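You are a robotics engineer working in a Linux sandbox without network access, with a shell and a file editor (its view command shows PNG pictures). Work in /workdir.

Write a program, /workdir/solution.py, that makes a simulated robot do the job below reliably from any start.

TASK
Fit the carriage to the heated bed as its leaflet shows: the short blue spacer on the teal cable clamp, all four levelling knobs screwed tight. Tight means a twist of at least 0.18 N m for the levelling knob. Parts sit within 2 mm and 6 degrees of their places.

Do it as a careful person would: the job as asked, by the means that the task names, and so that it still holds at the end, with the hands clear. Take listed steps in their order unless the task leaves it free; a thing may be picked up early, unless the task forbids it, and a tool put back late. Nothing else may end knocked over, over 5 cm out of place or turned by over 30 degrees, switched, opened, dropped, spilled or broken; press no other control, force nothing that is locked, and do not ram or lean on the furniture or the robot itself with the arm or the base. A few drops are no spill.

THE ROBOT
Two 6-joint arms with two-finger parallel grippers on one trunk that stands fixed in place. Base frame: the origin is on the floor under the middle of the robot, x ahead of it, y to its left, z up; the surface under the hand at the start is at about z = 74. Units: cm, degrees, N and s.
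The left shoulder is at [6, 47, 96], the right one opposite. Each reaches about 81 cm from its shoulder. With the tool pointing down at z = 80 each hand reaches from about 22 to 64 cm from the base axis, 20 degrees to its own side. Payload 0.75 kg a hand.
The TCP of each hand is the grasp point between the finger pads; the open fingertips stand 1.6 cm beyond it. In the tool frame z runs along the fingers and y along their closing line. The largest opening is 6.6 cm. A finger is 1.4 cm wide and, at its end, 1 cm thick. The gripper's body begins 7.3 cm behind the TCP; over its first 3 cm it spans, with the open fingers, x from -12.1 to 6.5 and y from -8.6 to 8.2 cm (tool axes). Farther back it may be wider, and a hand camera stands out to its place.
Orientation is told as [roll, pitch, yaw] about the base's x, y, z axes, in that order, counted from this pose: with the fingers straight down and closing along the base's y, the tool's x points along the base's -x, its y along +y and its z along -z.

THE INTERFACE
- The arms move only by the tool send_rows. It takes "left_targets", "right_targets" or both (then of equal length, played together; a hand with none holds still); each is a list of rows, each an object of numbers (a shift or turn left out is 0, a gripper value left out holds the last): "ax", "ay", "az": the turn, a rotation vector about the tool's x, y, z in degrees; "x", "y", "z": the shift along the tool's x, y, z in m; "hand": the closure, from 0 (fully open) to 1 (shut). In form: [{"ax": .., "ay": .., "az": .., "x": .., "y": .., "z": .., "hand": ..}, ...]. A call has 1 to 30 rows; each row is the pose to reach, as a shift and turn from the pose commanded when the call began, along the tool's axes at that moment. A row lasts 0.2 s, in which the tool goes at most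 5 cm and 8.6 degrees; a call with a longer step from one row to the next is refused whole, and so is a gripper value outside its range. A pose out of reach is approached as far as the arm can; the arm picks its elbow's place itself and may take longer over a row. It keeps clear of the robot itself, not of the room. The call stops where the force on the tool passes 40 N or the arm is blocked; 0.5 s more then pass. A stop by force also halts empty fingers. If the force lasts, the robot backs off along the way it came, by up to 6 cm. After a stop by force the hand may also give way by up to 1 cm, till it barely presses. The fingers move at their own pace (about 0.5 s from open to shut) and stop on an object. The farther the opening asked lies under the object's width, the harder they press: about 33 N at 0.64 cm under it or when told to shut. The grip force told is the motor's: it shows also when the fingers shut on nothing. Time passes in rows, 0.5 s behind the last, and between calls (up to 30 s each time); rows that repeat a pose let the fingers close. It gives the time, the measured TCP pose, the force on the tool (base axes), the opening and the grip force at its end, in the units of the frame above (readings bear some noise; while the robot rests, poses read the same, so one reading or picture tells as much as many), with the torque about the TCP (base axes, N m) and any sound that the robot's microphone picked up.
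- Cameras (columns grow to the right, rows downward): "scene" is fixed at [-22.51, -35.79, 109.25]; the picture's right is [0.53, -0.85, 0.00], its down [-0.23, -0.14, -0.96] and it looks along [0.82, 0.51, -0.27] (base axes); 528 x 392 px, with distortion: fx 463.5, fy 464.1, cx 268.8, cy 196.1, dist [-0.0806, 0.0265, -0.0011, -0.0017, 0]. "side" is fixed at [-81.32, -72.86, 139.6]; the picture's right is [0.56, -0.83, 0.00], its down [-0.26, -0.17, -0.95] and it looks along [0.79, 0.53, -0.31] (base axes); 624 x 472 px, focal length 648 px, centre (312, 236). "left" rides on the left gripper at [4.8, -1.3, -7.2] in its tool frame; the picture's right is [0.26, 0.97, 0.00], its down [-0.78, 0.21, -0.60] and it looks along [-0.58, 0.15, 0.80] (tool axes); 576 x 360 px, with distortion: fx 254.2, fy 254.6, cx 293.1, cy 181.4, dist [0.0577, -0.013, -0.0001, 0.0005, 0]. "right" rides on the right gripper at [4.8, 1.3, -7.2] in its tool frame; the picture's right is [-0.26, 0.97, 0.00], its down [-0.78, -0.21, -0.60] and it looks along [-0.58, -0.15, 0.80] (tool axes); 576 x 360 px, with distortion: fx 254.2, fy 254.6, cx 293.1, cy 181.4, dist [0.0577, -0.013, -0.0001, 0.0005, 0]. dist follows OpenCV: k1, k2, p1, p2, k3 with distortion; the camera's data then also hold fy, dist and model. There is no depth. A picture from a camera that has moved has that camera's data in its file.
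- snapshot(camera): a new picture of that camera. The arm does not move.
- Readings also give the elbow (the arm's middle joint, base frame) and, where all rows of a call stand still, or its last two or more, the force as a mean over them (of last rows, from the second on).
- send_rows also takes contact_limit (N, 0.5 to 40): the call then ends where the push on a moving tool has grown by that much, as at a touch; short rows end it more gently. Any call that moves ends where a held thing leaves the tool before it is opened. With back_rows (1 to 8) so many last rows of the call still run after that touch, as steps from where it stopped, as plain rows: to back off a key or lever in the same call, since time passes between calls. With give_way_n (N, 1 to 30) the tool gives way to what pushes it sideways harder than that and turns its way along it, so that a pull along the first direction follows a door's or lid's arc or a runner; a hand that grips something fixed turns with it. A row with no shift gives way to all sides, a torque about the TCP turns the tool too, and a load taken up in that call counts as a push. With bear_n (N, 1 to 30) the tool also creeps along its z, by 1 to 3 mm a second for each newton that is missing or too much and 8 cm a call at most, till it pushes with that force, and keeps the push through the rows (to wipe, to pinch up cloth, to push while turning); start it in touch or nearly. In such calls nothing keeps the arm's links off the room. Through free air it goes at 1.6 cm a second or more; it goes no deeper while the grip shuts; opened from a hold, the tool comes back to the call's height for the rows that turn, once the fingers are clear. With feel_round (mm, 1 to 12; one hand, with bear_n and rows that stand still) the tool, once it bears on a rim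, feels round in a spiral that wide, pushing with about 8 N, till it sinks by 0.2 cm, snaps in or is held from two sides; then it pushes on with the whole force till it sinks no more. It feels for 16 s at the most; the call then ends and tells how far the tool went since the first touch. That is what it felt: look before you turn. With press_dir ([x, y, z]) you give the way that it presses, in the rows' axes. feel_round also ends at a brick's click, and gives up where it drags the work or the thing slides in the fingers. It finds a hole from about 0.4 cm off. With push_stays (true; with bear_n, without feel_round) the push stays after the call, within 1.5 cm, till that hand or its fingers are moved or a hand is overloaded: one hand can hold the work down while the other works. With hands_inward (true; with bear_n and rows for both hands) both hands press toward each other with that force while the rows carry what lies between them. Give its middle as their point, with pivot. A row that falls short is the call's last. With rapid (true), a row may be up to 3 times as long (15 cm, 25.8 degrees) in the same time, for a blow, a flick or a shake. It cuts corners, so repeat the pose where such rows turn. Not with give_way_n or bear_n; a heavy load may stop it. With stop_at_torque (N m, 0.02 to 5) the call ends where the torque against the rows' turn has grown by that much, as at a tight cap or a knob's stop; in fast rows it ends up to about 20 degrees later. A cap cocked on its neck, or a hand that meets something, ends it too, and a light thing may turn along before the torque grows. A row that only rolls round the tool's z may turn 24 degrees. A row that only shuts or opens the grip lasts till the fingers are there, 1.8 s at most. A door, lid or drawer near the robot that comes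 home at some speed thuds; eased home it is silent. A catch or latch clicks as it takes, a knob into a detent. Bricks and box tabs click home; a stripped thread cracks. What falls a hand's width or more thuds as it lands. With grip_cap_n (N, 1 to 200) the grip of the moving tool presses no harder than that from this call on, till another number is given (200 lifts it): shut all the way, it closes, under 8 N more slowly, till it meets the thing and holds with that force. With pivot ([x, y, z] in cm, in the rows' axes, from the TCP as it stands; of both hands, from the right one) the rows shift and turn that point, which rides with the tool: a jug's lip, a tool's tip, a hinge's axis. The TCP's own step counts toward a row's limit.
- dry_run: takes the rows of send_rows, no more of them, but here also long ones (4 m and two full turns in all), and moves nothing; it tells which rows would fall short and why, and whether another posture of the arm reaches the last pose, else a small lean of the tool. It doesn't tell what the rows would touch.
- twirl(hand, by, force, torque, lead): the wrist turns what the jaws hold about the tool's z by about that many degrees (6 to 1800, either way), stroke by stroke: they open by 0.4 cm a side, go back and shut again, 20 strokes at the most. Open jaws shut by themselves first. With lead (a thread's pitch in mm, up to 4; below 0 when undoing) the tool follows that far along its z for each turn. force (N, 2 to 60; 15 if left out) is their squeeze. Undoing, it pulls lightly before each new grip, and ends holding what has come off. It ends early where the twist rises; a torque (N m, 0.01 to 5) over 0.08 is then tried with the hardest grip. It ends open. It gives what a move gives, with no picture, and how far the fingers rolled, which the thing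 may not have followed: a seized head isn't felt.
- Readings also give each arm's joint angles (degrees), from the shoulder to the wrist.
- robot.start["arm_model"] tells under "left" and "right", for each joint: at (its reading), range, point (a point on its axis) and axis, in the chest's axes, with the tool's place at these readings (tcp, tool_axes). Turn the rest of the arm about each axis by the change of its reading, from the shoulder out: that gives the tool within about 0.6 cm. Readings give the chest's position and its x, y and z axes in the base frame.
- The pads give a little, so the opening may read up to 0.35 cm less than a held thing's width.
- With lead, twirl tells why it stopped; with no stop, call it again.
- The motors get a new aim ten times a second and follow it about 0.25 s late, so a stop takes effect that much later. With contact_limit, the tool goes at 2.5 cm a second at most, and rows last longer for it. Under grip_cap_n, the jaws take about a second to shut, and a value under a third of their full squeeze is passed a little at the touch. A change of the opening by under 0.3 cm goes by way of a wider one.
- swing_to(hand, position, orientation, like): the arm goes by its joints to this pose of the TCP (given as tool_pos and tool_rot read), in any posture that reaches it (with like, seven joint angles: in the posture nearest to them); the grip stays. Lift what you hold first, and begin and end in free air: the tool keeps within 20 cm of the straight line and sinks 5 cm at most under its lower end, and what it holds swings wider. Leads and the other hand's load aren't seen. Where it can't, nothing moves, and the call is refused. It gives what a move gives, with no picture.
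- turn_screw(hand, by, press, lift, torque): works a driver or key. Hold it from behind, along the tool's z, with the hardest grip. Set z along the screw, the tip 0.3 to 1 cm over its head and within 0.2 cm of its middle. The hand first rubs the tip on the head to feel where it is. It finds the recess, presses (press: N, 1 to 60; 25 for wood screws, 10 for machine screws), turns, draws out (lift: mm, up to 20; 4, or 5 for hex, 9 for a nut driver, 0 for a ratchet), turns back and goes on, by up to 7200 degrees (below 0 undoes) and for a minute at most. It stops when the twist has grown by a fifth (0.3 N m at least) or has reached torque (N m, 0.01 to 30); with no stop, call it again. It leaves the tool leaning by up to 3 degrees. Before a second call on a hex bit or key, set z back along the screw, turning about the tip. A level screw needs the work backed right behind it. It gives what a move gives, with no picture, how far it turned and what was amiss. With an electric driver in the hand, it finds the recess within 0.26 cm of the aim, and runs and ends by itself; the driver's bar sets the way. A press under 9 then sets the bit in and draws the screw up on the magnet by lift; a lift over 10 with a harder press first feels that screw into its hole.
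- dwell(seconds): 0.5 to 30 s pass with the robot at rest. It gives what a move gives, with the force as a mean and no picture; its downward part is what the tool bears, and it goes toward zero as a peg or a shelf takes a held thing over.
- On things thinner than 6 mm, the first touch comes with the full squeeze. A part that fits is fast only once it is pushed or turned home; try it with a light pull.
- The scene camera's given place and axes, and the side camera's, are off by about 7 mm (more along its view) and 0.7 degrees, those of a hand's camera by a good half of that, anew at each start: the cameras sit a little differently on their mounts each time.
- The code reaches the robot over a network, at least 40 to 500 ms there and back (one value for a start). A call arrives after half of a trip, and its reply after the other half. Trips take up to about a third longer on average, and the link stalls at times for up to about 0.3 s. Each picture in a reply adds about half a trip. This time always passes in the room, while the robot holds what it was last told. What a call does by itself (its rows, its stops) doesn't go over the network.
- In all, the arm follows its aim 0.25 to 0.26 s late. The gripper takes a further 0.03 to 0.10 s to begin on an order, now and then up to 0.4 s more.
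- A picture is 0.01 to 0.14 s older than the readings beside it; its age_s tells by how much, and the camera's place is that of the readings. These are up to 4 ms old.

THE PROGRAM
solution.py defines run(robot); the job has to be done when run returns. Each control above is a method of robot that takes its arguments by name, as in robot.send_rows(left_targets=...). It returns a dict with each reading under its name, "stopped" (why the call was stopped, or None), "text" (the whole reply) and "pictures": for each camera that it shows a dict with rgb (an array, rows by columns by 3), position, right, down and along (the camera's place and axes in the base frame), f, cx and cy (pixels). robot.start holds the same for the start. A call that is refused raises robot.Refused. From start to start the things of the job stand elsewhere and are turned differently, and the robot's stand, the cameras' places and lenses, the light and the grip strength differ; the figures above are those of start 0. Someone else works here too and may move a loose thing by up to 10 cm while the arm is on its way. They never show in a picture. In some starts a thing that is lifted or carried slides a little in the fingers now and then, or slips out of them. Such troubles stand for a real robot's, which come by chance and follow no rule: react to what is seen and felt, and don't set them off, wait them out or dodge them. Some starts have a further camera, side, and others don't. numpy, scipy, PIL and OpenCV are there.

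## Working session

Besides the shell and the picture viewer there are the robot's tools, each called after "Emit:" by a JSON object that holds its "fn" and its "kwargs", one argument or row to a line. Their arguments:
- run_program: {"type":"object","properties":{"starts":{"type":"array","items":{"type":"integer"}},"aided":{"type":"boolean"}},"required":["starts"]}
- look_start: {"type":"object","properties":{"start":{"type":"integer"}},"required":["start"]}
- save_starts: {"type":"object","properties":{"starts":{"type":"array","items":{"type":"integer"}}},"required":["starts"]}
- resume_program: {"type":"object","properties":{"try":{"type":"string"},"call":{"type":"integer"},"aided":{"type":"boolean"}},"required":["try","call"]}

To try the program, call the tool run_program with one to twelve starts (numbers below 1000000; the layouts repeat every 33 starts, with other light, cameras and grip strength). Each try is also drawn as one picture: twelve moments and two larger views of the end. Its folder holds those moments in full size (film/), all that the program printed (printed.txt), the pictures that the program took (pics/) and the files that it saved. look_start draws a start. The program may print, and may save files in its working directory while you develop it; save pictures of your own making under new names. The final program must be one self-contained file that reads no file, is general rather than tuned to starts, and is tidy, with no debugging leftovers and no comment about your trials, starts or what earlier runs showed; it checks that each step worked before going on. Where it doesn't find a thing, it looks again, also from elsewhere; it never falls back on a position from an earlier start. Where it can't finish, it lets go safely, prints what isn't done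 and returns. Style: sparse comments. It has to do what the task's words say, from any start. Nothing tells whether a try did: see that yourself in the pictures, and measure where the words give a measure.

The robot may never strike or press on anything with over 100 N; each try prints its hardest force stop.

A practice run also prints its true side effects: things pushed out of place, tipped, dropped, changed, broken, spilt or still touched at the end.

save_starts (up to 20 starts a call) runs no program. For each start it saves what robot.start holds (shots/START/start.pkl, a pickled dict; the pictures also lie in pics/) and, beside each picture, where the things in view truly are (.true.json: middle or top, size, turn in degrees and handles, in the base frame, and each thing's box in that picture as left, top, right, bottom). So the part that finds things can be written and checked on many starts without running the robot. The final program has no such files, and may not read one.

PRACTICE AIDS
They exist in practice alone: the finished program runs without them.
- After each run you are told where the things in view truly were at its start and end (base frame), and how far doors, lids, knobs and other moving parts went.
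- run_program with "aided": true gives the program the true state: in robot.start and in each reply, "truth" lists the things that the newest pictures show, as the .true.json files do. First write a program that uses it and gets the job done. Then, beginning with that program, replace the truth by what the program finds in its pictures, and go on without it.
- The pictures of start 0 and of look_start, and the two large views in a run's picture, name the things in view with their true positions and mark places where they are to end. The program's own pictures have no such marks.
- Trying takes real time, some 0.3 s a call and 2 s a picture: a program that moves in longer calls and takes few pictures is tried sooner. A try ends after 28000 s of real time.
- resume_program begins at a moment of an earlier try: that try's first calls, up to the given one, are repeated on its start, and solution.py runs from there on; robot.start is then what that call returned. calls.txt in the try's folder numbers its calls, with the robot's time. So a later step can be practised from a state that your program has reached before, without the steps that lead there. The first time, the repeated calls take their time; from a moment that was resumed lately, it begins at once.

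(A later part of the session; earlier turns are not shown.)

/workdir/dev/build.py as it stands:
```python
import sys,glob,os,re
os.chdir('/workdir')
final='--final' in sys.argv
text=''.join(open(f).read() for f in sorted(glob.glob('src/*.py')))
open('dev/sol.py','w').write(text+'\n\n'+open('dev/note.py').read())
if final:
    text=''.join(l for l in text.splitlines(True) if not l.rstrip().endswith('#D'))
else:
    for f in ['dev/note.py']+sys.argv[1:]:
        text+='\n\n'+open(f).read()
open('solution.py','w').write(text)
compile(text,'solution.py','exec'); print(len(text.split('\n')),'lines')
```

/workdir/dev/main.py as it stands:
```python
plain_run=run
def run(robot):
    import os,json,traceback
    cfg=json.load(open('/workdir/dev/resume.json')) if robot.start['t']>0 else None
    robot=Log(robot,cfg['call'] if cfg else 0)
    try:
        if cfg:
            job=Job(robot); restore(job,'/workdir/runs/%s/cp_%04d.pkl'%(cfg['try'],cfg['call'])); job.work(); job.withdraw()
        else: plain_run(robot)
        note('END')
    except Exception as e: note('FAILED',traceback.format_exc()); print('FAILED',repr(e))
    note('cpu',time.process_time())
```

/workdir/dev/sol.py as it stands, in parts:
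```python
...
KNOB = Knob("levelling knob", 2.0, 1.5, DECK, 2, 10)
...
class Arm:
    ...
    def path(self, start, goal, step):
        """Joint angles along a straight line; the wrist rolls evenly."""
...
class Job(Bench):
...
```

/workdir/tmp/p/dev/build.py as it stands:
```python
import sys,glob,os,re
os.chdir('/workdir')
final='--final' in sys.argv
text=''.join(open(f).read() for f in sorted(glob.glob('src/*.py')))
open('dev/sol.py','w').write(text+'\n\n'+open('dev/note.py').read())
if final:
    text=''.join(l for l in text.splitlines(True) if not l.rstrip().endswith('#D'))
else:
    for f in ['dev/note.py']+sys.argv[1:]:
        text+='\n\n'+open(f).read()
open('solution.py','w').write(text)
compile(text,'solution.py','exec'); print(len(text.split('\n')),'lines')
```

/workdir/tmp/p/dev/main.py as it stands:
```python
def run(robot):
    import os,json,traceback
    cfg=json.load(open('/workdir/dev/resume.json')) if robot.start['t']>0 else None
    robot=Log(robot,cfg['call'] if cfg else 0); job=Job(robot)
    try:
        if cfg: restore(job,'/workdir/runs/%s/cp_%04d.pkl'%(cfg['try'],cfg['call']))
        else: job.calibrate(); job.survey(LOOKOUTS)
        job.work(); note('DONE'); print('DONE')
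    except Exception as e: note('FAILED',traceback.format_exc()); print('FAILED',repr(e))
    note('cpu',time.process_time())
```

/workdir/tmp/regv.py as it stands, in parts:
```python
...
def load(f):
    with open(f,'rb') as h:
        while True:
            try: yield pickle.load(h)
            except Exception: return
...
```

View /workdir/tmp/m1.png

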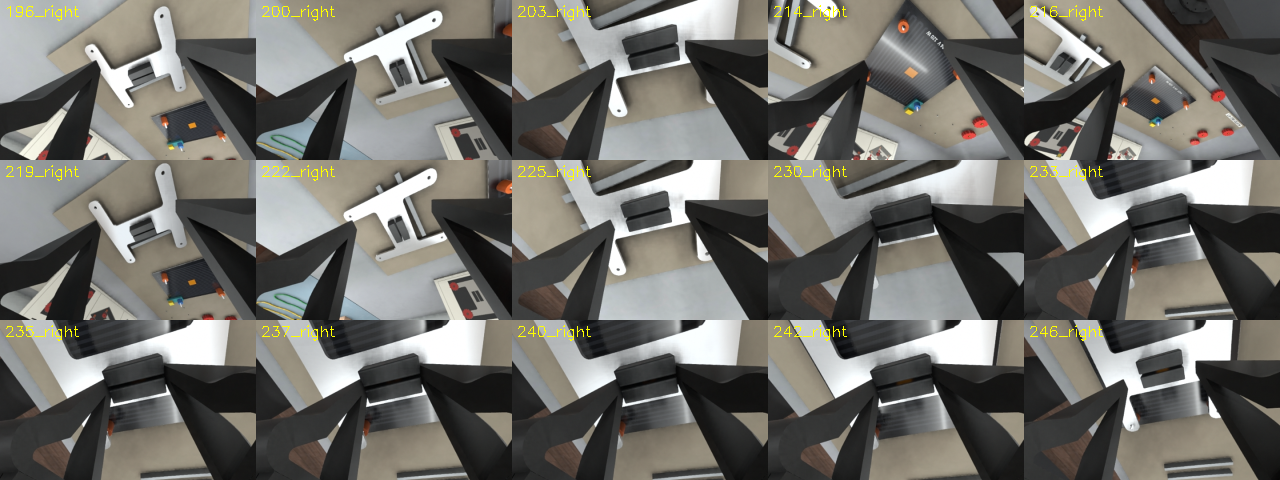

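Emit:
{"fn": "run_program", "kwargs": {
  "starts": [6092,6094,6095,6097,6098,6100,6101,6103,6104]
}}

```text
start 6092: the program ran to its end; ended at 1593 s after 761 calls; force stops 0; side effects: none; picture: runs/058_start6092/film.png
truly, at the start (base frame, cm): tall spacer middle [62.0, 14.8, 74.9], turned -59.0 degrees; tall spacer middle [50.5, 19.9, 75.7], turned -54.0 degrees; tall spacer middle [45.5, 26.2, 75.7], turned 30.0 degrees; short spacer middle [51.5, 28.3, 75.4], turned -18.0 degrees; bed carriage middle [38.2, -22.3, 76.9], turned -132.0 degrees; levelling knob middle [56.0, 1.9, 75.5], turned 172.0 degrees; levelling knob middle [30.4, 29.4, 75.5], turned 109.0 degrees; levelling knob middle [60.8, 8.5, 75.2], turned 107.0 degrees; levelling knob middle [60.6, 24.9, 75.3], turned -74.0 degrees; heated bed middle [41.9, 0.5, 76.5], turned -90.0 degrees; heated bed kit board middle [44.0, 0.5, 74.9], turned -90.0 degrees
truly, at the end (base frame, cm): tall spacer middle [48.8, -6.9, 76.2], turned -111.0 degrees; tall spacer middle [36.6, 7.2, 76.2], turned 138.0 degrees; tall spacer middle [36.8, -7.1, 76.2], turned -109.0 degrees; short spacer middle [48.7, 7.4, 76.5], turned -103.0 degrees; bed carriage middle [42.7, 0.1, 78.2], turned 91.0 degrees; levelling knob middle [48.6, 7.4, 78.2], turned -125.0 degrees; levelling knob middle [36.6, 7.3, 78.2], turned -111.0 degrees; levelling knob middle [48.8, -7.0, 78.2], turned -148.0 degrees; levelling knob middle [36.8, -7.1, 78.2], turned 88.0 degrees; heated bed middle [43.1, 0.2, 76.5], turned -89.0 degrees; heated bed kit board middle [44.2, 0.5, 74.9], turned -90.0 degrees
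Trying again: the short spacer is no longer there.
The carriage is fitted and all four knobs are tight.

start 6094: the program ran to its end; ended at 1525 s after 705 calls; force stops 0; side effects: none; picture: runs/058_start6094/film.png
truly, at the start (base frame, cm): tall spacer middle [55.2, 13.9, 75.7], turned -171.0 degrees; tall spacer middle [54.6, 24.4, 75.7], turned 101.0 degrees; tall spacer middle [29.6, 33.8, 75.7], turned -160.0 degrees; short spacer middle [26.5, 19.7, 74.6], turned -103.0 degrees; bed carriage middle [50.9, -21.9, 76.5], turned -77.0 degrees; levelling knob middle [27.3, 1.1, 75.2], turned 101.0 degrees; levelling knob middle [28.6, 13.5, 75.5], turned 90.0 degrees; levelling knob middle [57.8, -2.1, 75.5], turned 169.0 degrees; levelling knob middle [42.8, 35.3, 75.5], turned -23.0 degrees; heated bed middle [41.9, 5.5, 76.5], turned -90.0 degrees; heated bed kit board middle [44.0, 5.5, 74.9], turned -90.0 degrees
truly, at the end (base frame, cm): tall spacer middle [35.4, -1.3, 76.2], turned 109.0 degrees; tall spacer middle [35.9, 13.1, 76.2], turned -61.0 degrees; tall spacer middle [47.4, -1.8, 76.2], turned -77.0 degrees; short spacer middle [47.8, 12.7, 76.5], turned -76.0 degrees; bed carriage middle [41.7, 5.7, 78.2], turned -92.0 degrees; levelling knob middle [47.9, 12.7, 78.2], turned -40.0 degrees; levelling knob middle [35.9, 13.0, 78.2], turned 146.0 degrees; levelling knob middle [47.4, -1.7, 78.2], turned -170.0 degrees; levelling knob middle [35.4, -1.4, 78.2], turned 46.0 degrees; heated bed middle [42.0, 5.6, 76.5], turned -92.0 degrees; heated bed kit board middle [44.2, 5.4, 74.9], turned -90.0 degrees
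Trying again: the tall spacer is no longer there.
The carriage is fitted and all four knobs are tight.

start 6095: the program ran to its end; ended at 1469 s after 661 calls; force stops 0; side effects: none; picture: runs/058_start6095/film.png
truly, at the start (base frame, cm): tall spacer middle [53.4, 28.8, 75.7], turned -23.0 degrees; tall spacer middle [53.4, 32.4, 75.7], turned 133.0 degrees; tall spacer middle [48.1, 26.9, 75.7], turned 176.0 degrees; short spacer middle [30.2, 12.2, 75.4], turned -38.0 degrees; bed carriage middle [39.5, -30.4, 76.3], turned -61.0 degrees; levelling knob middle [56.1, 21.5, 75.5], turned 28.0 degrees; levelling knob middle [31.6, 19.1, 75.5], turned -69.0 degrees; levelling knob middle [59.3, 9.5, 75.5], turned -12.0 degrees; levelling knob middle [48.3, 32.6, 75.5], turned -173.0 degrees; heated bed middle [41.9, 0.5, 76.5], turned -90.0 degrees; heated bed kit board middle [44.0, 0.5, 74.9], turned -90.0 degrees; heated bed leaflet middle [73.4, -0.2, 87.3], turned -91.0 degrees
truly, at the end (base frame, cm): tall spacer middle [36.0, -7.3, 76.2], turned -162.0 degrees; tall spacer middle [48.0, -7.4, 76.2], turned 58.0 degrees; tall spacer middle [36.1, 7.0, 76.2], turned 15.0 degrees; short spacer middle [48.1, 7.0, 76.5], turned -98.0 degrees; bed carriage middle [42.0, -0.2, 78.2], turned 90.0 degrees; levelling knob middle [48.1, 7.0, 78.2], turned 146.0 degrees; levelling knob middle [36.1, 7.0, 78.2], turned 68.0 degrees; levelling knob middle [48.0, -7.4, 78.2], turned 119.0 degrees; levelling knob middle [36.0, -7.4, 78.2], turned -63.0 degrees; heated bed middle [42.5, -0.2, 76.5], turned -90.0 degrees; heated bed kit board middle [44.2, 0.5, 74.9], turned -90.0 degrees
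The carriage is fitted and all four knobs are tight.

start 6097: the program ran to its end; ended at 1575 s after 702 calls; force stops 0; side effects: none; picture: runs/058_start6097/film.png
truly, at the start (base frame, cm): tall spacer middle [38.2, 14.5, 75.7], turned -139.0 degrees; tall spacer middle [57.3, 12.6, 75.7], turned -72.0 degrees; tall spacer middle [44.7, 26.8, 75.7], turned -25.0 degrees; short spacer middle [43.7, 33.7, 75.4], turned 70.0 degrees; bed carriage middle [38.5, -22.2, 76.9], turned -112.0 degrees; levelling knob middle [27.3, 17.8, 75.2], turned 129.0 degrees; levelling knob middle [35.3, 23.6, 75.5], turned 59.0 degrees; levelling knob middle [53.6, 32.8, 75.5], turned -57.0 degrees; levelling knob middle [56.5, 1.5, 75.5], turned -26.0 degrees; heated bed middle [41.9, 0.5, 76.5], turned -90.0 degrees; heated bed kit board middle [44.0, 0.5, 74.9], turned -90.0 degrees; heated bed leaflet middle [75.2, 12.4, 87.3], turned -95.0 degrees
truly, at the end (base frame, cm): tall spacer middle [35.8, 6.1, 76.2], turned 51.0 degrees; tall spacer middle [35.7, -8.2, 76.2], turned -132.0 degrees; tall spacer middle [47.7, -8.3, 76.2], turned -11.0 degrees; short spacer middle [47.7, 6.1, 76.5], turned 0.0 degrees; bed carriage middle [41.8, -1.0, 78.2], turned 90.0 degrees; levelling knob middle [35.8, 6.2, 78.2], turned 46.0 degrees; levelling knob middle [47.8, 6.1, 78.2], turned 163.0 degrees; levelling knob middle [35.7, -8.2, 78.2], turned 54.0 degrees; levelling knob middle [47.7, -8.3, 78.2], turned 117.0 degrees; heated bed middle [42.1, -1.1, 76.5], turned -90.0 degrees; heated bed kit board middle [44.2, 0.5, 74.9], turned -90.0 degrees
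The carriage is fitted and all four knobs are tight.

start 6098: the program ran to its end; ended at 1607 s after 690 calls; force stops 0; side effects: none; picture: runs/058_start6098/film.png
truly, at the start (base frame, cm): tall spacer middle [57.9, 25.4, 75.7], turned -131.0 degrees; tall spacer middle [57.4, 29.4, 75.7], turned 176.0 degrees; tall spacer middle [43.5, 16.8, 75.7], turned 68.0 degrees; short spacer middle [51.1, 26.2, 75.4], turned 95.0 degrees; bed carriage middle [48.5, -23.4, 76.9], turned 178.0 degrees; levelling knob middle [45.7, 32.7, 75.5], turned 29.0 degrees; levelling knob middle [31.7, 18.9, 75.5], turned -107.0 degrees; levelling knob middle [34.5, 29.8, 75.5], turned 156.0 degrees; levelling knob middle [56.7, 4.7, 75.5], turned -54.0 degrees; heated bed middle [41.9, 0.5, 76.5], turned -90.0 degrees; heated bed kit board middle [44.0, 0.5, 74.9], turned -90.0 degrees
truly, at the end (base frame, cm): tall spacer middle [36.3, -7.2, 76.2], turned -126.0 degrees; tall spacer middle [48.3, -7.0, 76.2], turned 101.0 degrees; tall spacer middle [36.1, 7.3, 76.2], turned -89.0 degrees; short spacer middle [48.1, 7.4, 76.5], turned 26.0 degrees; bed carriage middle [42.2, 0.2, 78.2], turned 91.0 degrees; levelling knob middle [36.3, -7.1, 78.2], turned 125.0 degrees; levelling knob middle [36.1, 7.3, 78.2], turned 35.0 degrees; levelling knob middle [48.1, 7.4, 78.2], turned -97.0 degrees; levelling knob middle [48.3, -7.0, 78.2], turned 95.0 degrees; heated bed middle [42.6, 0.1, 76.5], turned -89.0 degrees; heated bed kit board middle [44.2, 0.5, 74.9], turned -90.0 degrees
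The carriage is fitted and all four knobs are tight.

start 6100: the program ran to its end; ended at 1585 s after 671 calls; force stops 0; side effects: none; picture: runs/058_start6100/film.png
truly, at the start (base frame, cm): tall spacer middle [35.9, 32.6, 75.7], turned -68.0 degrees; tall spacer middle [30.6, 14.7, 75.7], turned 163.0 degrees; tall spacer middle [34.0, 15.8, 75.7], turned 127.0 degrees; short spacer middle [29.9, 22.3, 75.4], turned 0.0 degrees; bed carriage middle [45.7, -29.8, 76.4], turned 104.0 degrees; levelling knob middle [55.3, 30.4, 75.5], turned -100.0 degrees; levelling knob middle [59.1, 10.8, 75.5], turned 121.0 degrees; levelling knob middle [58.9, 0.2, 75.5], turned 120.0 degrees; levelling knob middle [45.9, 23.7, 75.5], turned -11.0 degrees; heated bed middle [41.9, 0.5, 76.5], turned -90.0 degrees; heated bed kit board middle [44.0, 0.5, 74.9], turned -90.0 degrees
truly, at the end (base frame, cm): tall spacer middle [48.0, -7.2, 76.2], turned -67.0 degrees; tall spacer middle [35.4, 6.8, 76.2], turned 5.0 degrees; tall spacer middle [36.0, -7.6, 76.2], turned -10.0 degrees; short spacer middle [47.4, 7.3, 76.5], turned -58.0 degrees; bed carriage middle [41.7, -0.2, 78.2], turned -88.0 degrees; levelling knob middle [47.4, 7.3, 78.2], turned 33.0 degrees; levelling knob middle [36.0, -7.6, 78.2], turned -33.0 degrees; levelling knob middle [48.0, -7.1, 78.2], turned 159.0 degrees; levelling knob middle [35.5, 6.8, 78.2], turned 128.0 degrees; heated bed middle [42.1, -0.1, 76.5], turned -88.0 degrees; heated bed kit board middle [44.2, 0.4, 74.9], turned -90.0 degrees
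The carriage is fitted and all four knobs are tight.

start 6101: the program ran to its end; ended at 1413 s after 681 calls; force stops 0; side effects: none; picture: runs/058_start6101/film.png
truly, at the start (base frame, cm): tall spacer middle [45.0, 25.2, 75.7], turned 77.0 degrees; tall spacer middle [26.1, 17.6, 74.9], turned -24.0 degrees; tall spacer middle [61.8, 24.7, 74.9], turned 77.0 degrees; short spacer middle [38.8, 23.3, 75.4], turned 27.0 degrees; bed carriage middle [41.0, -25.7, 76.8], turned -80.0 degrees; levelling knob middle [55.2, 32.5, 75.5], turned -148.0 degrees; levelling knob middle [35.9, 28.3, 75.5], turned -100.0 degrees; levelling knob middle [47.0, 16.0, 75.5], turned 70.0 degrees; levelling knob middle [59.7, 15.7, 75.5], turned -26.0 degrees; heated bed middle [41.9, 0.5, 76.5], turned -90.0 degrees; heated bed kit board middle [44.0, 0.5, 74.9], turned -90.0 degrees
truly, at the end (base frame, cm): tall spacer middle [35.0, -8.2, 76.2], turned 149.0 degrees; tall spacer middle [35.5, 6.2, 76.2], turned 45.0 degrees; tall spacer middle [47.0, -8.5, 76.2], turned 26.0 degrees; short spacer middle [47.4, 5.9, 76.5], turned -77.0 degrees; bed carriage middle [41.2, -1.2, 78.2], turned 88.0 degrees; levelling knob middle [35.0, -8.2, 78.2], turned -61.0 degrees; levelling knob middle [47.4, 5.8, 78.2], turned -7.0 degrees; levelling knob middle [35.4, 6.2, 78.2], turned -148.0 degrees; levelling knob middle [47.0, -8.5, 78.2], turned -59.0 degrees; heated bed middle [41.6, -1.2, 76.5], turned -92.0 degrees; heated bed kit board middle [44.2, 0.5, 74.9], turned -90.0 degrees
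The carriage is fitted and all four knobs are tight.

start 6103: the program ran to its end; ended at 1763 s after 720 calls; force stops 0; side effects: none; picture: runs/058_start6103/film.png
truly, at the start (base frame, cm): tall spacer middle [34.8, 3.1, 75.7], turned -167.0 degrees; tall spacer middle [31.8, 18.2, 74.8], turned -90.0 degrees; tall spacer middle [31.5, 24.3, 74.9], turned -76.0 degrees; short spacer middle [64.4, 31.2, 75.4], turned -70.0 degrees; bed carriage middle [53.0, -23.5, 76.5], turned -9.0 degrees; levelling knob middle [33.2, 29.3, 75.5], turned 117.0 degrees; levelling knob middle [38.4, 37.0, 75.5], turned -40.0 degrees; levelling knob middle [46.6, -9.7, 75.5], turned 165.0 degrees; levelling knob middle [55.8, 36.7, 75.5], turned 167.0 degrees; heated bed middle [46.9, 5.5, 76.5], turned -90.0 degrees; heated bed kit board middle [49.0, 5.5, 74.9], turned -90.0 degrees
truly, at the end (base frame, cm): tall spacer middle [40.6, 12.9, 76.2], turned -88.0 degrees; tall spacer middle [40.4, -1.5, 76.2], turned 104.0 degrees; tall spacer middle [52.5, -1.7, 76.2], turned -125.0 degrees; short spacer middle [52.7, 12.7, 76.5], turned -22.0 degrees; bed carriage middle [46.6, 5.6, 78.2], turned 89.0 degrees; levelling knob middle [40.7, 12.9, 78.2], turned -96.0 degrees; levelling knob middle [52.7, 12.7, 78.2], turned 65.0 degrees; levelling knob middle [40.5, -1.5, 78.2], turned -2.0 degrees; levelling knob middle [52.5, -1.7, 78.2], turned 180.0 degrees; heated bed middle [47.0, 5.6, 76.5], turned -91.0 degrees; heated bed kit board middle [49.2, 5.5, 74.9], turned -90.0 degrees
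The carriage is fitted and all four knobs are tight.

start 6104: the program ran to its end; ended at 1763 s after 704 calls; force stops 2, the hardest at 40 N; side effects: none; picture: runs/058_start6104/film.png
truly, at the start (base frame, cm): tall spacer middle [56.9, 4.9, 75.7], turned -170.0 degrees; tall spacer middle [35.4, 27.7, 75.7], turned 177.0 degrees; tall spacer middle [42.7, 32.5, 75.7], turned -120.0 degrees; short spacer middle [51.3, 30.0, 75.4], turned -166.0 degrees; bed carriage middle [53.7, -24.6, 76.6], turned -95.0 degrees; levelling knob middle [31.0, -15.3, 75.5], turned -12.0 degrees; levelling knob middle [54.4, 18.3, 75.5], turned -114.0 degrees; levelling knob middle [57.2, -1.2, 75.5], turned -105.0 degrees; levelling knob middle [31.7, 22.1, 75.5], turned 159.0 degrees; heated bed middle [41.9, 0.5, 76.5], turned -90.0 degrees; heated bed kit board middle [44.0, 0.5, 74.9], turned -90.0 degrees
truly, at the end (base frame, cm): tall spacer middle [48.0, -8.1, 76.2], turned -175.0 degrees; tall spacer middle [35.7, 6.1, 76.2], turned 9.0 degrees; tall spacer middle [36.0, -8.4, 76.2], turned 95.0 degrees; short spacer middle [47.7, 6.2, 76.5], turned 116.0 degrees; bed carriage middle [41.9, -1.0, 78.2], turned -89.0 degrees; levelling knob middle [35.9, -8.4, 78.2], turned 178.0 degrees; levelling knob middle [47.7, 6.2, 78.2], turned -26.0 degrees; levelling knob middle [47.9, -8.2, 78.2], turned -10.0 degrees; levelling knob middle [35.7, 6.0, 78.2], turned -63.0 degrees; heated bed middle [42.2, -1.1, 76.5], turned -89.0 degrees; heated bed kit board middle [44.5, 0.5, 74.9], turned -90.0 degrees
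Trying again: the tall spacer is no longer there.
Trying again: the right arm was stopped: stopped in row 3 (right hand): the force on the tool passed its limit at 40 N (the readings are from after the stop); the commanded pose is now the measured one.
Trying again: the right arm was stopped: stopped in row 18 (right hand): the force on the tool passed its limit at 40 N (the readings are from after the stop); the commanded pose is now the measured one.
Trying again: the carriage is no longer there.
Trying again: what looked like a carriage isn't one.
The carriage is fitted and all four knobs are tight.
```

```bash
cd /workdir; python3 - <<'E'
import glob,cv2,numpy as np,os
fs=sorted(glob.glob('runs/058_start6104/pics/*_right.png'),key=lambda f:int(os.path.basename(f).split('_')[0]))
print([int(os.path.basename(f).split('_')[0]) for f in fs])
fs=[f for f in fs if 190<int(os.path.basename(f).split('_')[0])<330][:28]
T=[]
for f in fs:
    t=cv2.resize(cv2.imread(f),(352,220),interpolation=cv2.INTER_AREA); cv2.putText(t,os.path.basename(f)[:-4],(4,16),0,0.5,(0,255,255),1); T.append(t)
while len(T)%4: T.append(np.zeros_like(T[0]))
cv2.imwrite('tmp/m1.png',np.vstack([np.hstack(T[i:i+4]) for i in range(0,len(T),4)]))
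E
grep -n swing_to runs/058_start6104/calls.txt | head -12
```

```text
[0, 27, 29, 32, 34, 37, 40, 43, 45, 48, 51, 207, 210, 213, 232, 234, 238, 242, 249, 251, 254, 260, 263, 265, 268, 271, 276, 279, 281, 283, 285, 289, 294, 297, 300, 305, 309, 311, 313, 316, 322, 333, 344, 354, 365, 376, 387, 400, 638, 640, 643, 647, 650, 652, 660, 663, 666, 670, 674, 676, 678, 680, 686, 697, 707, 717, 728, 738, 749, 763, 764]
1:1 1.0 s swing_to
2:2 2.2 s swing_to
84:84 194.6 s swing_to
181:181 414.4 s swing_to
185:185 424.5 s swing_to
331:331 813.6 s swing_to
434:434 1096.7 s swing_to
541:541 1364.1 s swing_to
679:679 1715.0 s swing_to
```

View /workdir/tmp/m1.png

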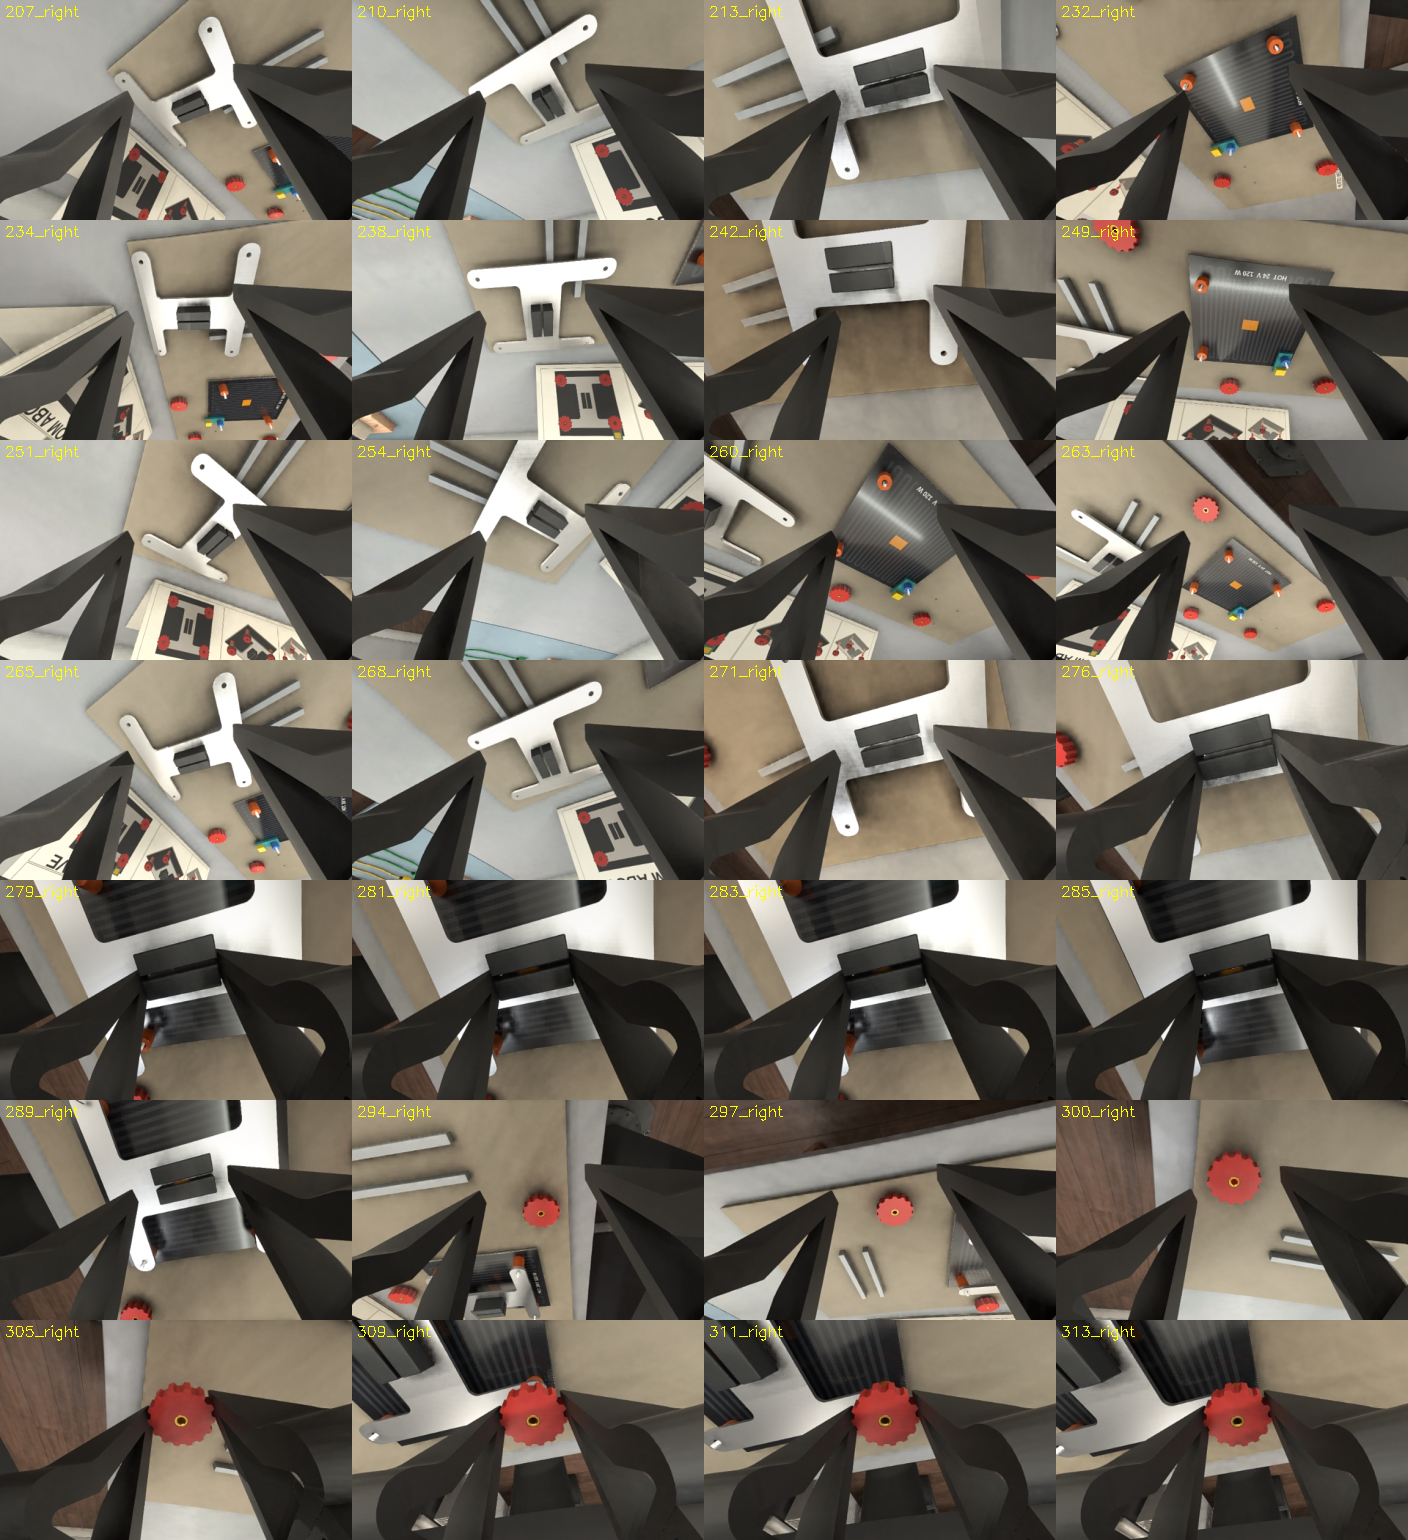

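```bash
cd /workdir; sed -n 168,194p runs/058_start6104/calls.txt | tr '\n' ';'; ls runs/058_start6104/film; cat > dev/tocar.py <<'E'
Job.to_do=(lambda plain: lambda job:[k for k in plain(job) if k is not KNOB])(Job.to_do)
Job.check_over=lambda job:None
E
python3 dev/build.py dev/tocar.py dev/main.py
```

```text
168 382.9 s send_rows;169 386.1 s send_rows;170 386.5 s snapshot;171 391.8 s send_rows;172 394.0 s send_rows;173 394.4 s snapshot;174 399.4 s send_rows;175 403.0 s send_rows;176 403.5 s snapshot;177 408.3 s send_rows;178 409.8 s send_rows;179 411.3 s send_rows;180 413.2 s send_rows;181 414.4 s swing_to;182 416.6 s send_rows;183 421.3 s send_rows;184 423.3 s send_rows;185 424.5 s swing_to;186 426.6 s send_rows;187 431.2 s send_rows;188 432.6 s send_rows;189 434.6 s send_rows;190 436.5 s send_rows;191 441.6 s send_rows;192 446.5 s send_rows;193 446.9 s snapshot;194 450.7 s send_rows;00_0s.png
01_52s.png
02_105s.png
03_159s.png
04_257s.png
05_408s.png
06_636s.png
07_831s.png
08_1027s.png
09_1202s.png
10_1487s.png
11_1763s.png
2148 lines
```

Emit:
{"fn": "run_program", "kwargs": {
  "starts": [6104,6137,6170],
  "aided": true
}}

```text
start 6104: the program ran to its end; ended at 486 s after 207 calls; force stops 0; side effects: none; picture: runs/059_start6104/film.png
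truly, at the start (base frame, cm): tall spacer middle [56.9, 4.9, 75.7], turned -170.0 degrees; tall spacer middle [35.4, 27.7, 75.7], turned 177.0 degrees; tall spacer middle [42.7, 32.5, 75.7], turned -120.0 degrees; short spacer middle [51.3, 30.0, 75.4], turned -166.0 degrees; bed carriage middle [53.7, -24.6, 76.6], turned -95.0 degrees; levelling knob middle [31.0, -15.3, 75.5], turned -12.0 degrees; levelling knob middle [54.4, 18.3, 75.5], turned -114.0 degrees; levelling knob middle [57.2, -1.2, 75.5], turned -105.0 degrees; levelling knob middle [31.7, 22.1, 75.5], turned 159.0 degrees; heated bed middle [41.9, 0.5, 76.5], turned -90.0 degrees; heated bed kit board middle [44.0, 0.5, 74.9], turned -90.0 degrees
truly, at the end (base frame, cm): tall spacer middle [47.8, -6.6, 76.2], turned 176.0 degrees; tall spacer middle [35.8, 7.8, 76.2], turned 8.0 degrees; tall spacer middle [35.8, -6.7, 76.2], turned 70.0 degrees; short spacer middle [47.7, 7.8, 76.5], turned 115.0 degrees; bed carriage middle [41.8, 0.6, 78.2], turned -90.0 degrees; levelling knob middle [31.5, -15.4, 75.5], turned -11.0 degrees; levelling knob middle [54.6, 18.4, 75.5], turned -114.0 degrees; levelling knob middle [57.5, -1.1, 75.5], turned -104.0 degrees; levelling knob middle [35.9, 16.8, 75.5], turned 158.0 degrees; heated bed middle [42.2, 0.6, 76.5], turned -90.0 degrees; heated bed kit board middle [44.3, 0.5, 74.9], turned -90.0 degrees
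The carriage is fitted and all four knobs are tight.

start 6137: the program ran to its end; ended at 423 s after 206 calls; force stops 1, the hardest at 40 N; side effects: none; picture: runs/059_start6137/film.png
truly, at the start (base frame, cm): tall spacer middle [56.9, 4.9, 75.7], turned -170.0 degrees; tall spacer middle [35.4, 27.7, 75.7], turned 177.0 degrees; tall spacer middle [42.7, 32.5, 75.7], turned -120.0 degrees; short spacer middle [51.3, 30.0, 75.4], turned -166.0 degrees; bed carriage middle [53.7, -24.6, 76.6], turned -95.0 degrees; levelling knob middle [31.0, -15.3, 75.5], turned -12.0 degrees; levelling knob middle [54.4, 18.3, 75.5], turned -114.0 degrees; levelling knob middle [57.2, -1.2, 75.5], turned -105.0 degrees; levelling knob middle [31.7, 22.1, 75.5], turned 159.0 degrees; heated bed middle [41.9, 0.5, 76.5], turned -90.0 degrees; heated bed kit board middle [44.0, 0.5, 74.9], turned -90.0 degrees
truly, at the end (base frame, cm): tall spacer middle [47.7, -6.8, 76.2], turned -175.0 degrees; tall spacer middle [35.8, 7.6, 76.2], turned 8.0 degrees; tall spacer middle [35.8, -6.8, 76.2], turned 99.0 degrees; short spacer middle [47.8, 7.6, 76.5], turned -60.0 degrees; bed carriage middle [41.7, 0.3, 78.2], turned -90.0 degrees; levelling knob middle [31.5, -15.4, 75.5], turned -11.0 degrees; levelling knob middle [54.6, 18.4, 75.5], turned -114.0 degrees; levelling knob middle [57.4, -1.2, 75.5], turned -105.0 degrees; levelling knob middle [32.0, 22.0, 75.5], turned 160.0 degrees; heated bed middle [42.2, 0.4, 76.5], turned -90.0 degrees; heated bed kit board middle [44.3, 0.5, 74.9], turned -90.0 degrees
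Trying again: the right arm was stopped: stopped in row 1 (right hand): the force on the tool passed its limit at 40 N (the readings are from after the stop); the commanded pose is now the measured one.
The carriage is fitted and all four knobs are tight.

start 6170: the program ran to its end; ended at 351 s after 185 calls; force stops 0; side effects: none; picture: runs/059_start6170/film.png
truly, at the start (base frame, cm): tall spacer middle [56.9, 4.9, 75.7], turned -170.0 degrees; tall spacer middle [35.4, 27.7, 75.7], turned 177.0 degrees; tall spacer middle [42.7, 32.5, 75.7], turned -120.0 degrees; short spacer middle [51.3, 30.0, 75.4], turned -166.0 degrees; bed carriage middle [53.7, -24.6, 76.6], turned -95.0 degrees; levelling knob middle [31.0, -15.3, 75.5], turned -12.0 degrees; levelling knob middle [54.4, 18.3, 75.5], turned -114.0 degrees; levelling knob middle [57.2, -1.2, 75.5], turned -105.0 degrees; levelling knob middle [31.7, 22.1, 75.5], turned 159.0 degrees; heated bed middle [41.9, 0.5, 76.5], turned -90.0 degrees; heated bed kit board middle [44.0, 0.5, 74.9], turned -90.0 degrees
truly, at the end (base frame, cm): tall spacer middle [47.5, -6.7, 76.2], turned -174.0 degrees; tall spacer middle [35.4, 7.8, 76.2], turned 6.0 degrees; tall spacer middle [35.5, -6.6, 76.2], turned 101.0 degrees; short spacer middle [47.5, 7.7, 76.5], turned 100.0 degrees; bed carriage middle [41.4, 0.5, 78.2], turned -90.0 degrees; levelling knob middle [31.0, -15.3, 75.5], turned -12.0 degrees; levelling knob middle [54.4, 18.3, 75.5], turned -114.0 degrees; levelling knob middle [57.2, -1.2, 75.5], turned -105.0 degrees; levelling knob middle [31.7, 22.1, 75.5], turned 159.0 degrees; heated bed middle [41.9, 0.5, 76.5], turned -90.0 degrees; heated bed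 kit board middle [44.0, 0.5, 74.9], turned -90.0 degrees
The carriage is fitted and all four knobs are tight.
```

```bash
cd /workdir; cp tmp/final_055.py solution.py; for d in runs/059_*; do echo == $d; sed -n '/CHECKPOINT carriage/,$p' $d/notes.txt | grep -v "offset\|wider" | cut -c1-230 | head -24; done
```

```text
== runs/059_start6104
 159  362 CHECKPOINT carriage
 165  378 inspect carriage <[ 54.28 -24.5   76.86] z[0.1  0.   0.99] y-4> [0.85] TRUE [53.7, -24.6, 76.6] y-95 t6
 165  378 plan carriage 3.15 right <[0.39 0.   1.17] z[ 0.34  0.   -0.94] y90>
 168  387 hover carriage [0.05 0.06 0.04] 170 0.96 lean -20.00 right
 169  392 at [-0.05  0.03 -0.02] F[3.2, 1.2, 3.1] T[-0.02, 0.25, 0.12] gap6.20 
 172  396 picked <[0.45 0.   1.18] z[ 0.34  0.   -0.94] y90> <[0.41 0.   0.99] z[ 0.34 -0.   -0.94] y89> 97 0.92 F[-0.4, -0.6, -7.6] T[0.07, -0.25, -0.11] gap4.37 
 172  396 destination 2.26 <[0.  0.  3.1] z[0. 0. 1.] y0> 0
 182  431 STOPPED F[-6.6, -6.0, -0.9] T[0.17, -0.14, -0.02] gap4.37 ['the right tool went since the first touch: [0.17, -0.15, -0.13]', 'stopped in row 3 (right hand): it sank and bears again, or is held from two sides; the comman
 185  435 reset [ 0.   -0.42 -0.05 -0.23  0.01  0.12] F[0.9, 1.0, 0.9] T[0.09, 0.01, -0.03] gap4.37 
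 185  435 AFRESH <[42.    0.75 75.37] z[-0. -0.  1.] y-0>
 188  442    found <[42.27  0.76 75.36] z[-0. -0.  1.] y0> 95 0 96 TRUE [42.2, 0.6, 76.5] y-90 t0
 202  471 confirm True carriage [0.02 0.01 0.04] 0.12 193 0.97 TRUE [41.8, 0.6, 78.2] y-90 t0 TRUE [42.2, 0.6, 76.5] y-90 t0
 207  486 END
 207  486 cpu 22.33
== runs/059_start6137
 159  320 CHECKPOINT carriage
 166  336 inspect carriage <[ 54.44 -24.43  76.85] z[0.1  0.   0.99] y-5> [0.8] TRUE [53.7, -24.6, 76.6] y-95 t6
 166  336 plan carriage 3.19 right <[ 0.39 -0.    1.17] z[ 0.34 -0.   -0.94] y90>
 169  344 hover carriage [0.07 0.   0.02] 172 0.98 lean -20.00 right
 170  349 at [-0.08 -0.16  0.12] F[-9.7, -1.7, 4.4] T[0.01, -0.17, -0.05] gap6.21 
 171  350 STOPPED F[-0.2, -1.1, 8.5] T[-0.13, -0.21, 0.18] gap4.37 ['stops so far: 1, the hardest at 40 N', 'stopped in row 1 (right hand): the force on the tool passed its limit at 40 N (the readings are']
 171  350 TROUBLE the right arm was stopped: stopped in row 1 (right hand): the force on the tool passed its limit at 40 N (the readings are from after the stop); the commanded pose is now the measured one
 172  351 reset [-0.1   0.13 -0.19  0.23  0.56 -0.27] F[8.7, 2.9, 6.3] T[-0.06, -0.02, 0.09] gap4.49 ['stops so far: 1, the hardest at 40 N']
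 178  364 CHECKPOINT carriage
 183  374 inspect carriage <[ 54.07 -24.49  76.94] z[0.1  0.   0.99] y-1> [0.82] TRUE [53.3, -24.8, 76.6] y-91 t6
 183  374 plan carriage 3.19 right <[ 0.39 -0.    1.17] z[ 0.34  0.   -0.94] y90>
 186  382 hover carriage [ 0.04 -0.02  0.05] 180 0.94 lean -20.00 right
 187  387 at [-0.07 -0.1   0.1 ] F[-2.7, -0.1, 5.0] T[-0.07, 0.18, 0.1] gap6.18 ['stops so far: 1, the hardest at 40 N']
 190  390 picked <[0.46 0.   1.06] z[ 0.34 -0.01 -0.94] y90> <[0.46 0.02 1.08] z[ 0.34 -0.   -0.94] y90> 112 0.94 F[4.0, 0.8, -6.8] T[-0.05, -0.08, -0.03] gap4.37 ['stops so far: 1, the hardest at 40 N']
 190  390 destination 2.09 <[0.  0.  3.1] z[0. 0. 1.] y0> 0
 201  409 confirm True carriage [ 0.   -0.02  0.04] 0.34 164 0.88 TRUE [41.7, 0.3, 78.2] y-90 t0 TRUE [42.2, 0.4, 76.5] y-90 t0
 206  423 END
 206  423 cpu 22.20
== runs/059_start6170
 156  290 CHECKPOINT carriage
 162  303 inspect carriage <[ 54.43 -24.34  77.2 ] z[0.1  0.   0.99] y-4> [0.8] TRUE [53.7, -24.6, 76.6] y-95 t6
 162  303 plan carriage 3.15 right <[ 0.39 -0.    1.17] z[ 0.34  0.   -0.94] y90>
 165  311 hover carriage [ 0.07  0.05 -0.05] 165 0.97 lean -20.00 right
 166  315 at [ 0.07  0.05 -0.03] F[0.0, -0.6, 3.3] T[-0.05, 0.22, 0.08] gap6.17 
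 169  318 picked <[0.32 0.   1.2 ] z[ 0.34  0.01 -0.94] y90> <[0.33 0.   1.21] z[ 0.34  0.   -0.94] y90> 119 1.00 F[-0.9, 0.7, -7.4] T[0.09, -0.17, -0.09] gap4.40 
 169  318 destination 2.15 <[0.  0.  3.1] z[0. 0. 1.] y0> 0
 180  337 confirm True carriage [ 0.01 -0.02  0.03] 0.33 172 0.90 TRUE [41.4, 0.5, 78.2] y-90 t0 TRUE [41.9, 0.5, 76.5] y-90 t0
 185  351 END
 185  351 cpu 21.56
```

```bash
cd /workdir; python3 - <<'E'
import pickle,numpy as np
for run in ('059_start6104','059_start6137'):
    f=open(f'runs/{run}/log.pkl','rb'); i=0; last=None; print(run)
    while True:
        try: n,kw,r=pickle.load(f)
        except EOFError: break
        T={t['name']:t for t in r.get('truth') or []}
        b=[t for k,t in T.items() if 'board' in k]; c=[t for k,t in T.items() if 'carriage' in k]
        if 163<=i<=(192 if run[-1]=='4' else 180) or (b and last is not None and b[0]['centre']!=last):
            print(i,n,round(r['t']),r['right_tool_pos'],r['right_contact_force'],r['right_finger_gap'],'elb',r['right_joint angles'][3],b and b[0]['centre'],c and (c[0]['centre'],c[0]['yaw'],c[0]['tilt']),(r.get('stopped') or '')[:40])
        if b: last=b[0]['centre']
        i+=1
E
```

```text
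059_start6104
163 send_rows 376 [47.58, -23.94, 87.39] [-1.6, -1.8, -0.6] 6.6 elb 80.6 [44.0, 0.5, 74.9] ([53.7, -24.6, 76.6], -95.0, 6) 
164 send_rows 378 [46.95, -22.77, 87.22] [-7.8, -2.9, 0.4] 6.6 elb 80.5 [44.0, 0.5, 74.9] ([53.7, -24.6, 76.6], -95.0, 6) Traceback (most recent call last):
  File "<stdin>", line 10, in <module>
KeyError: 't'
```

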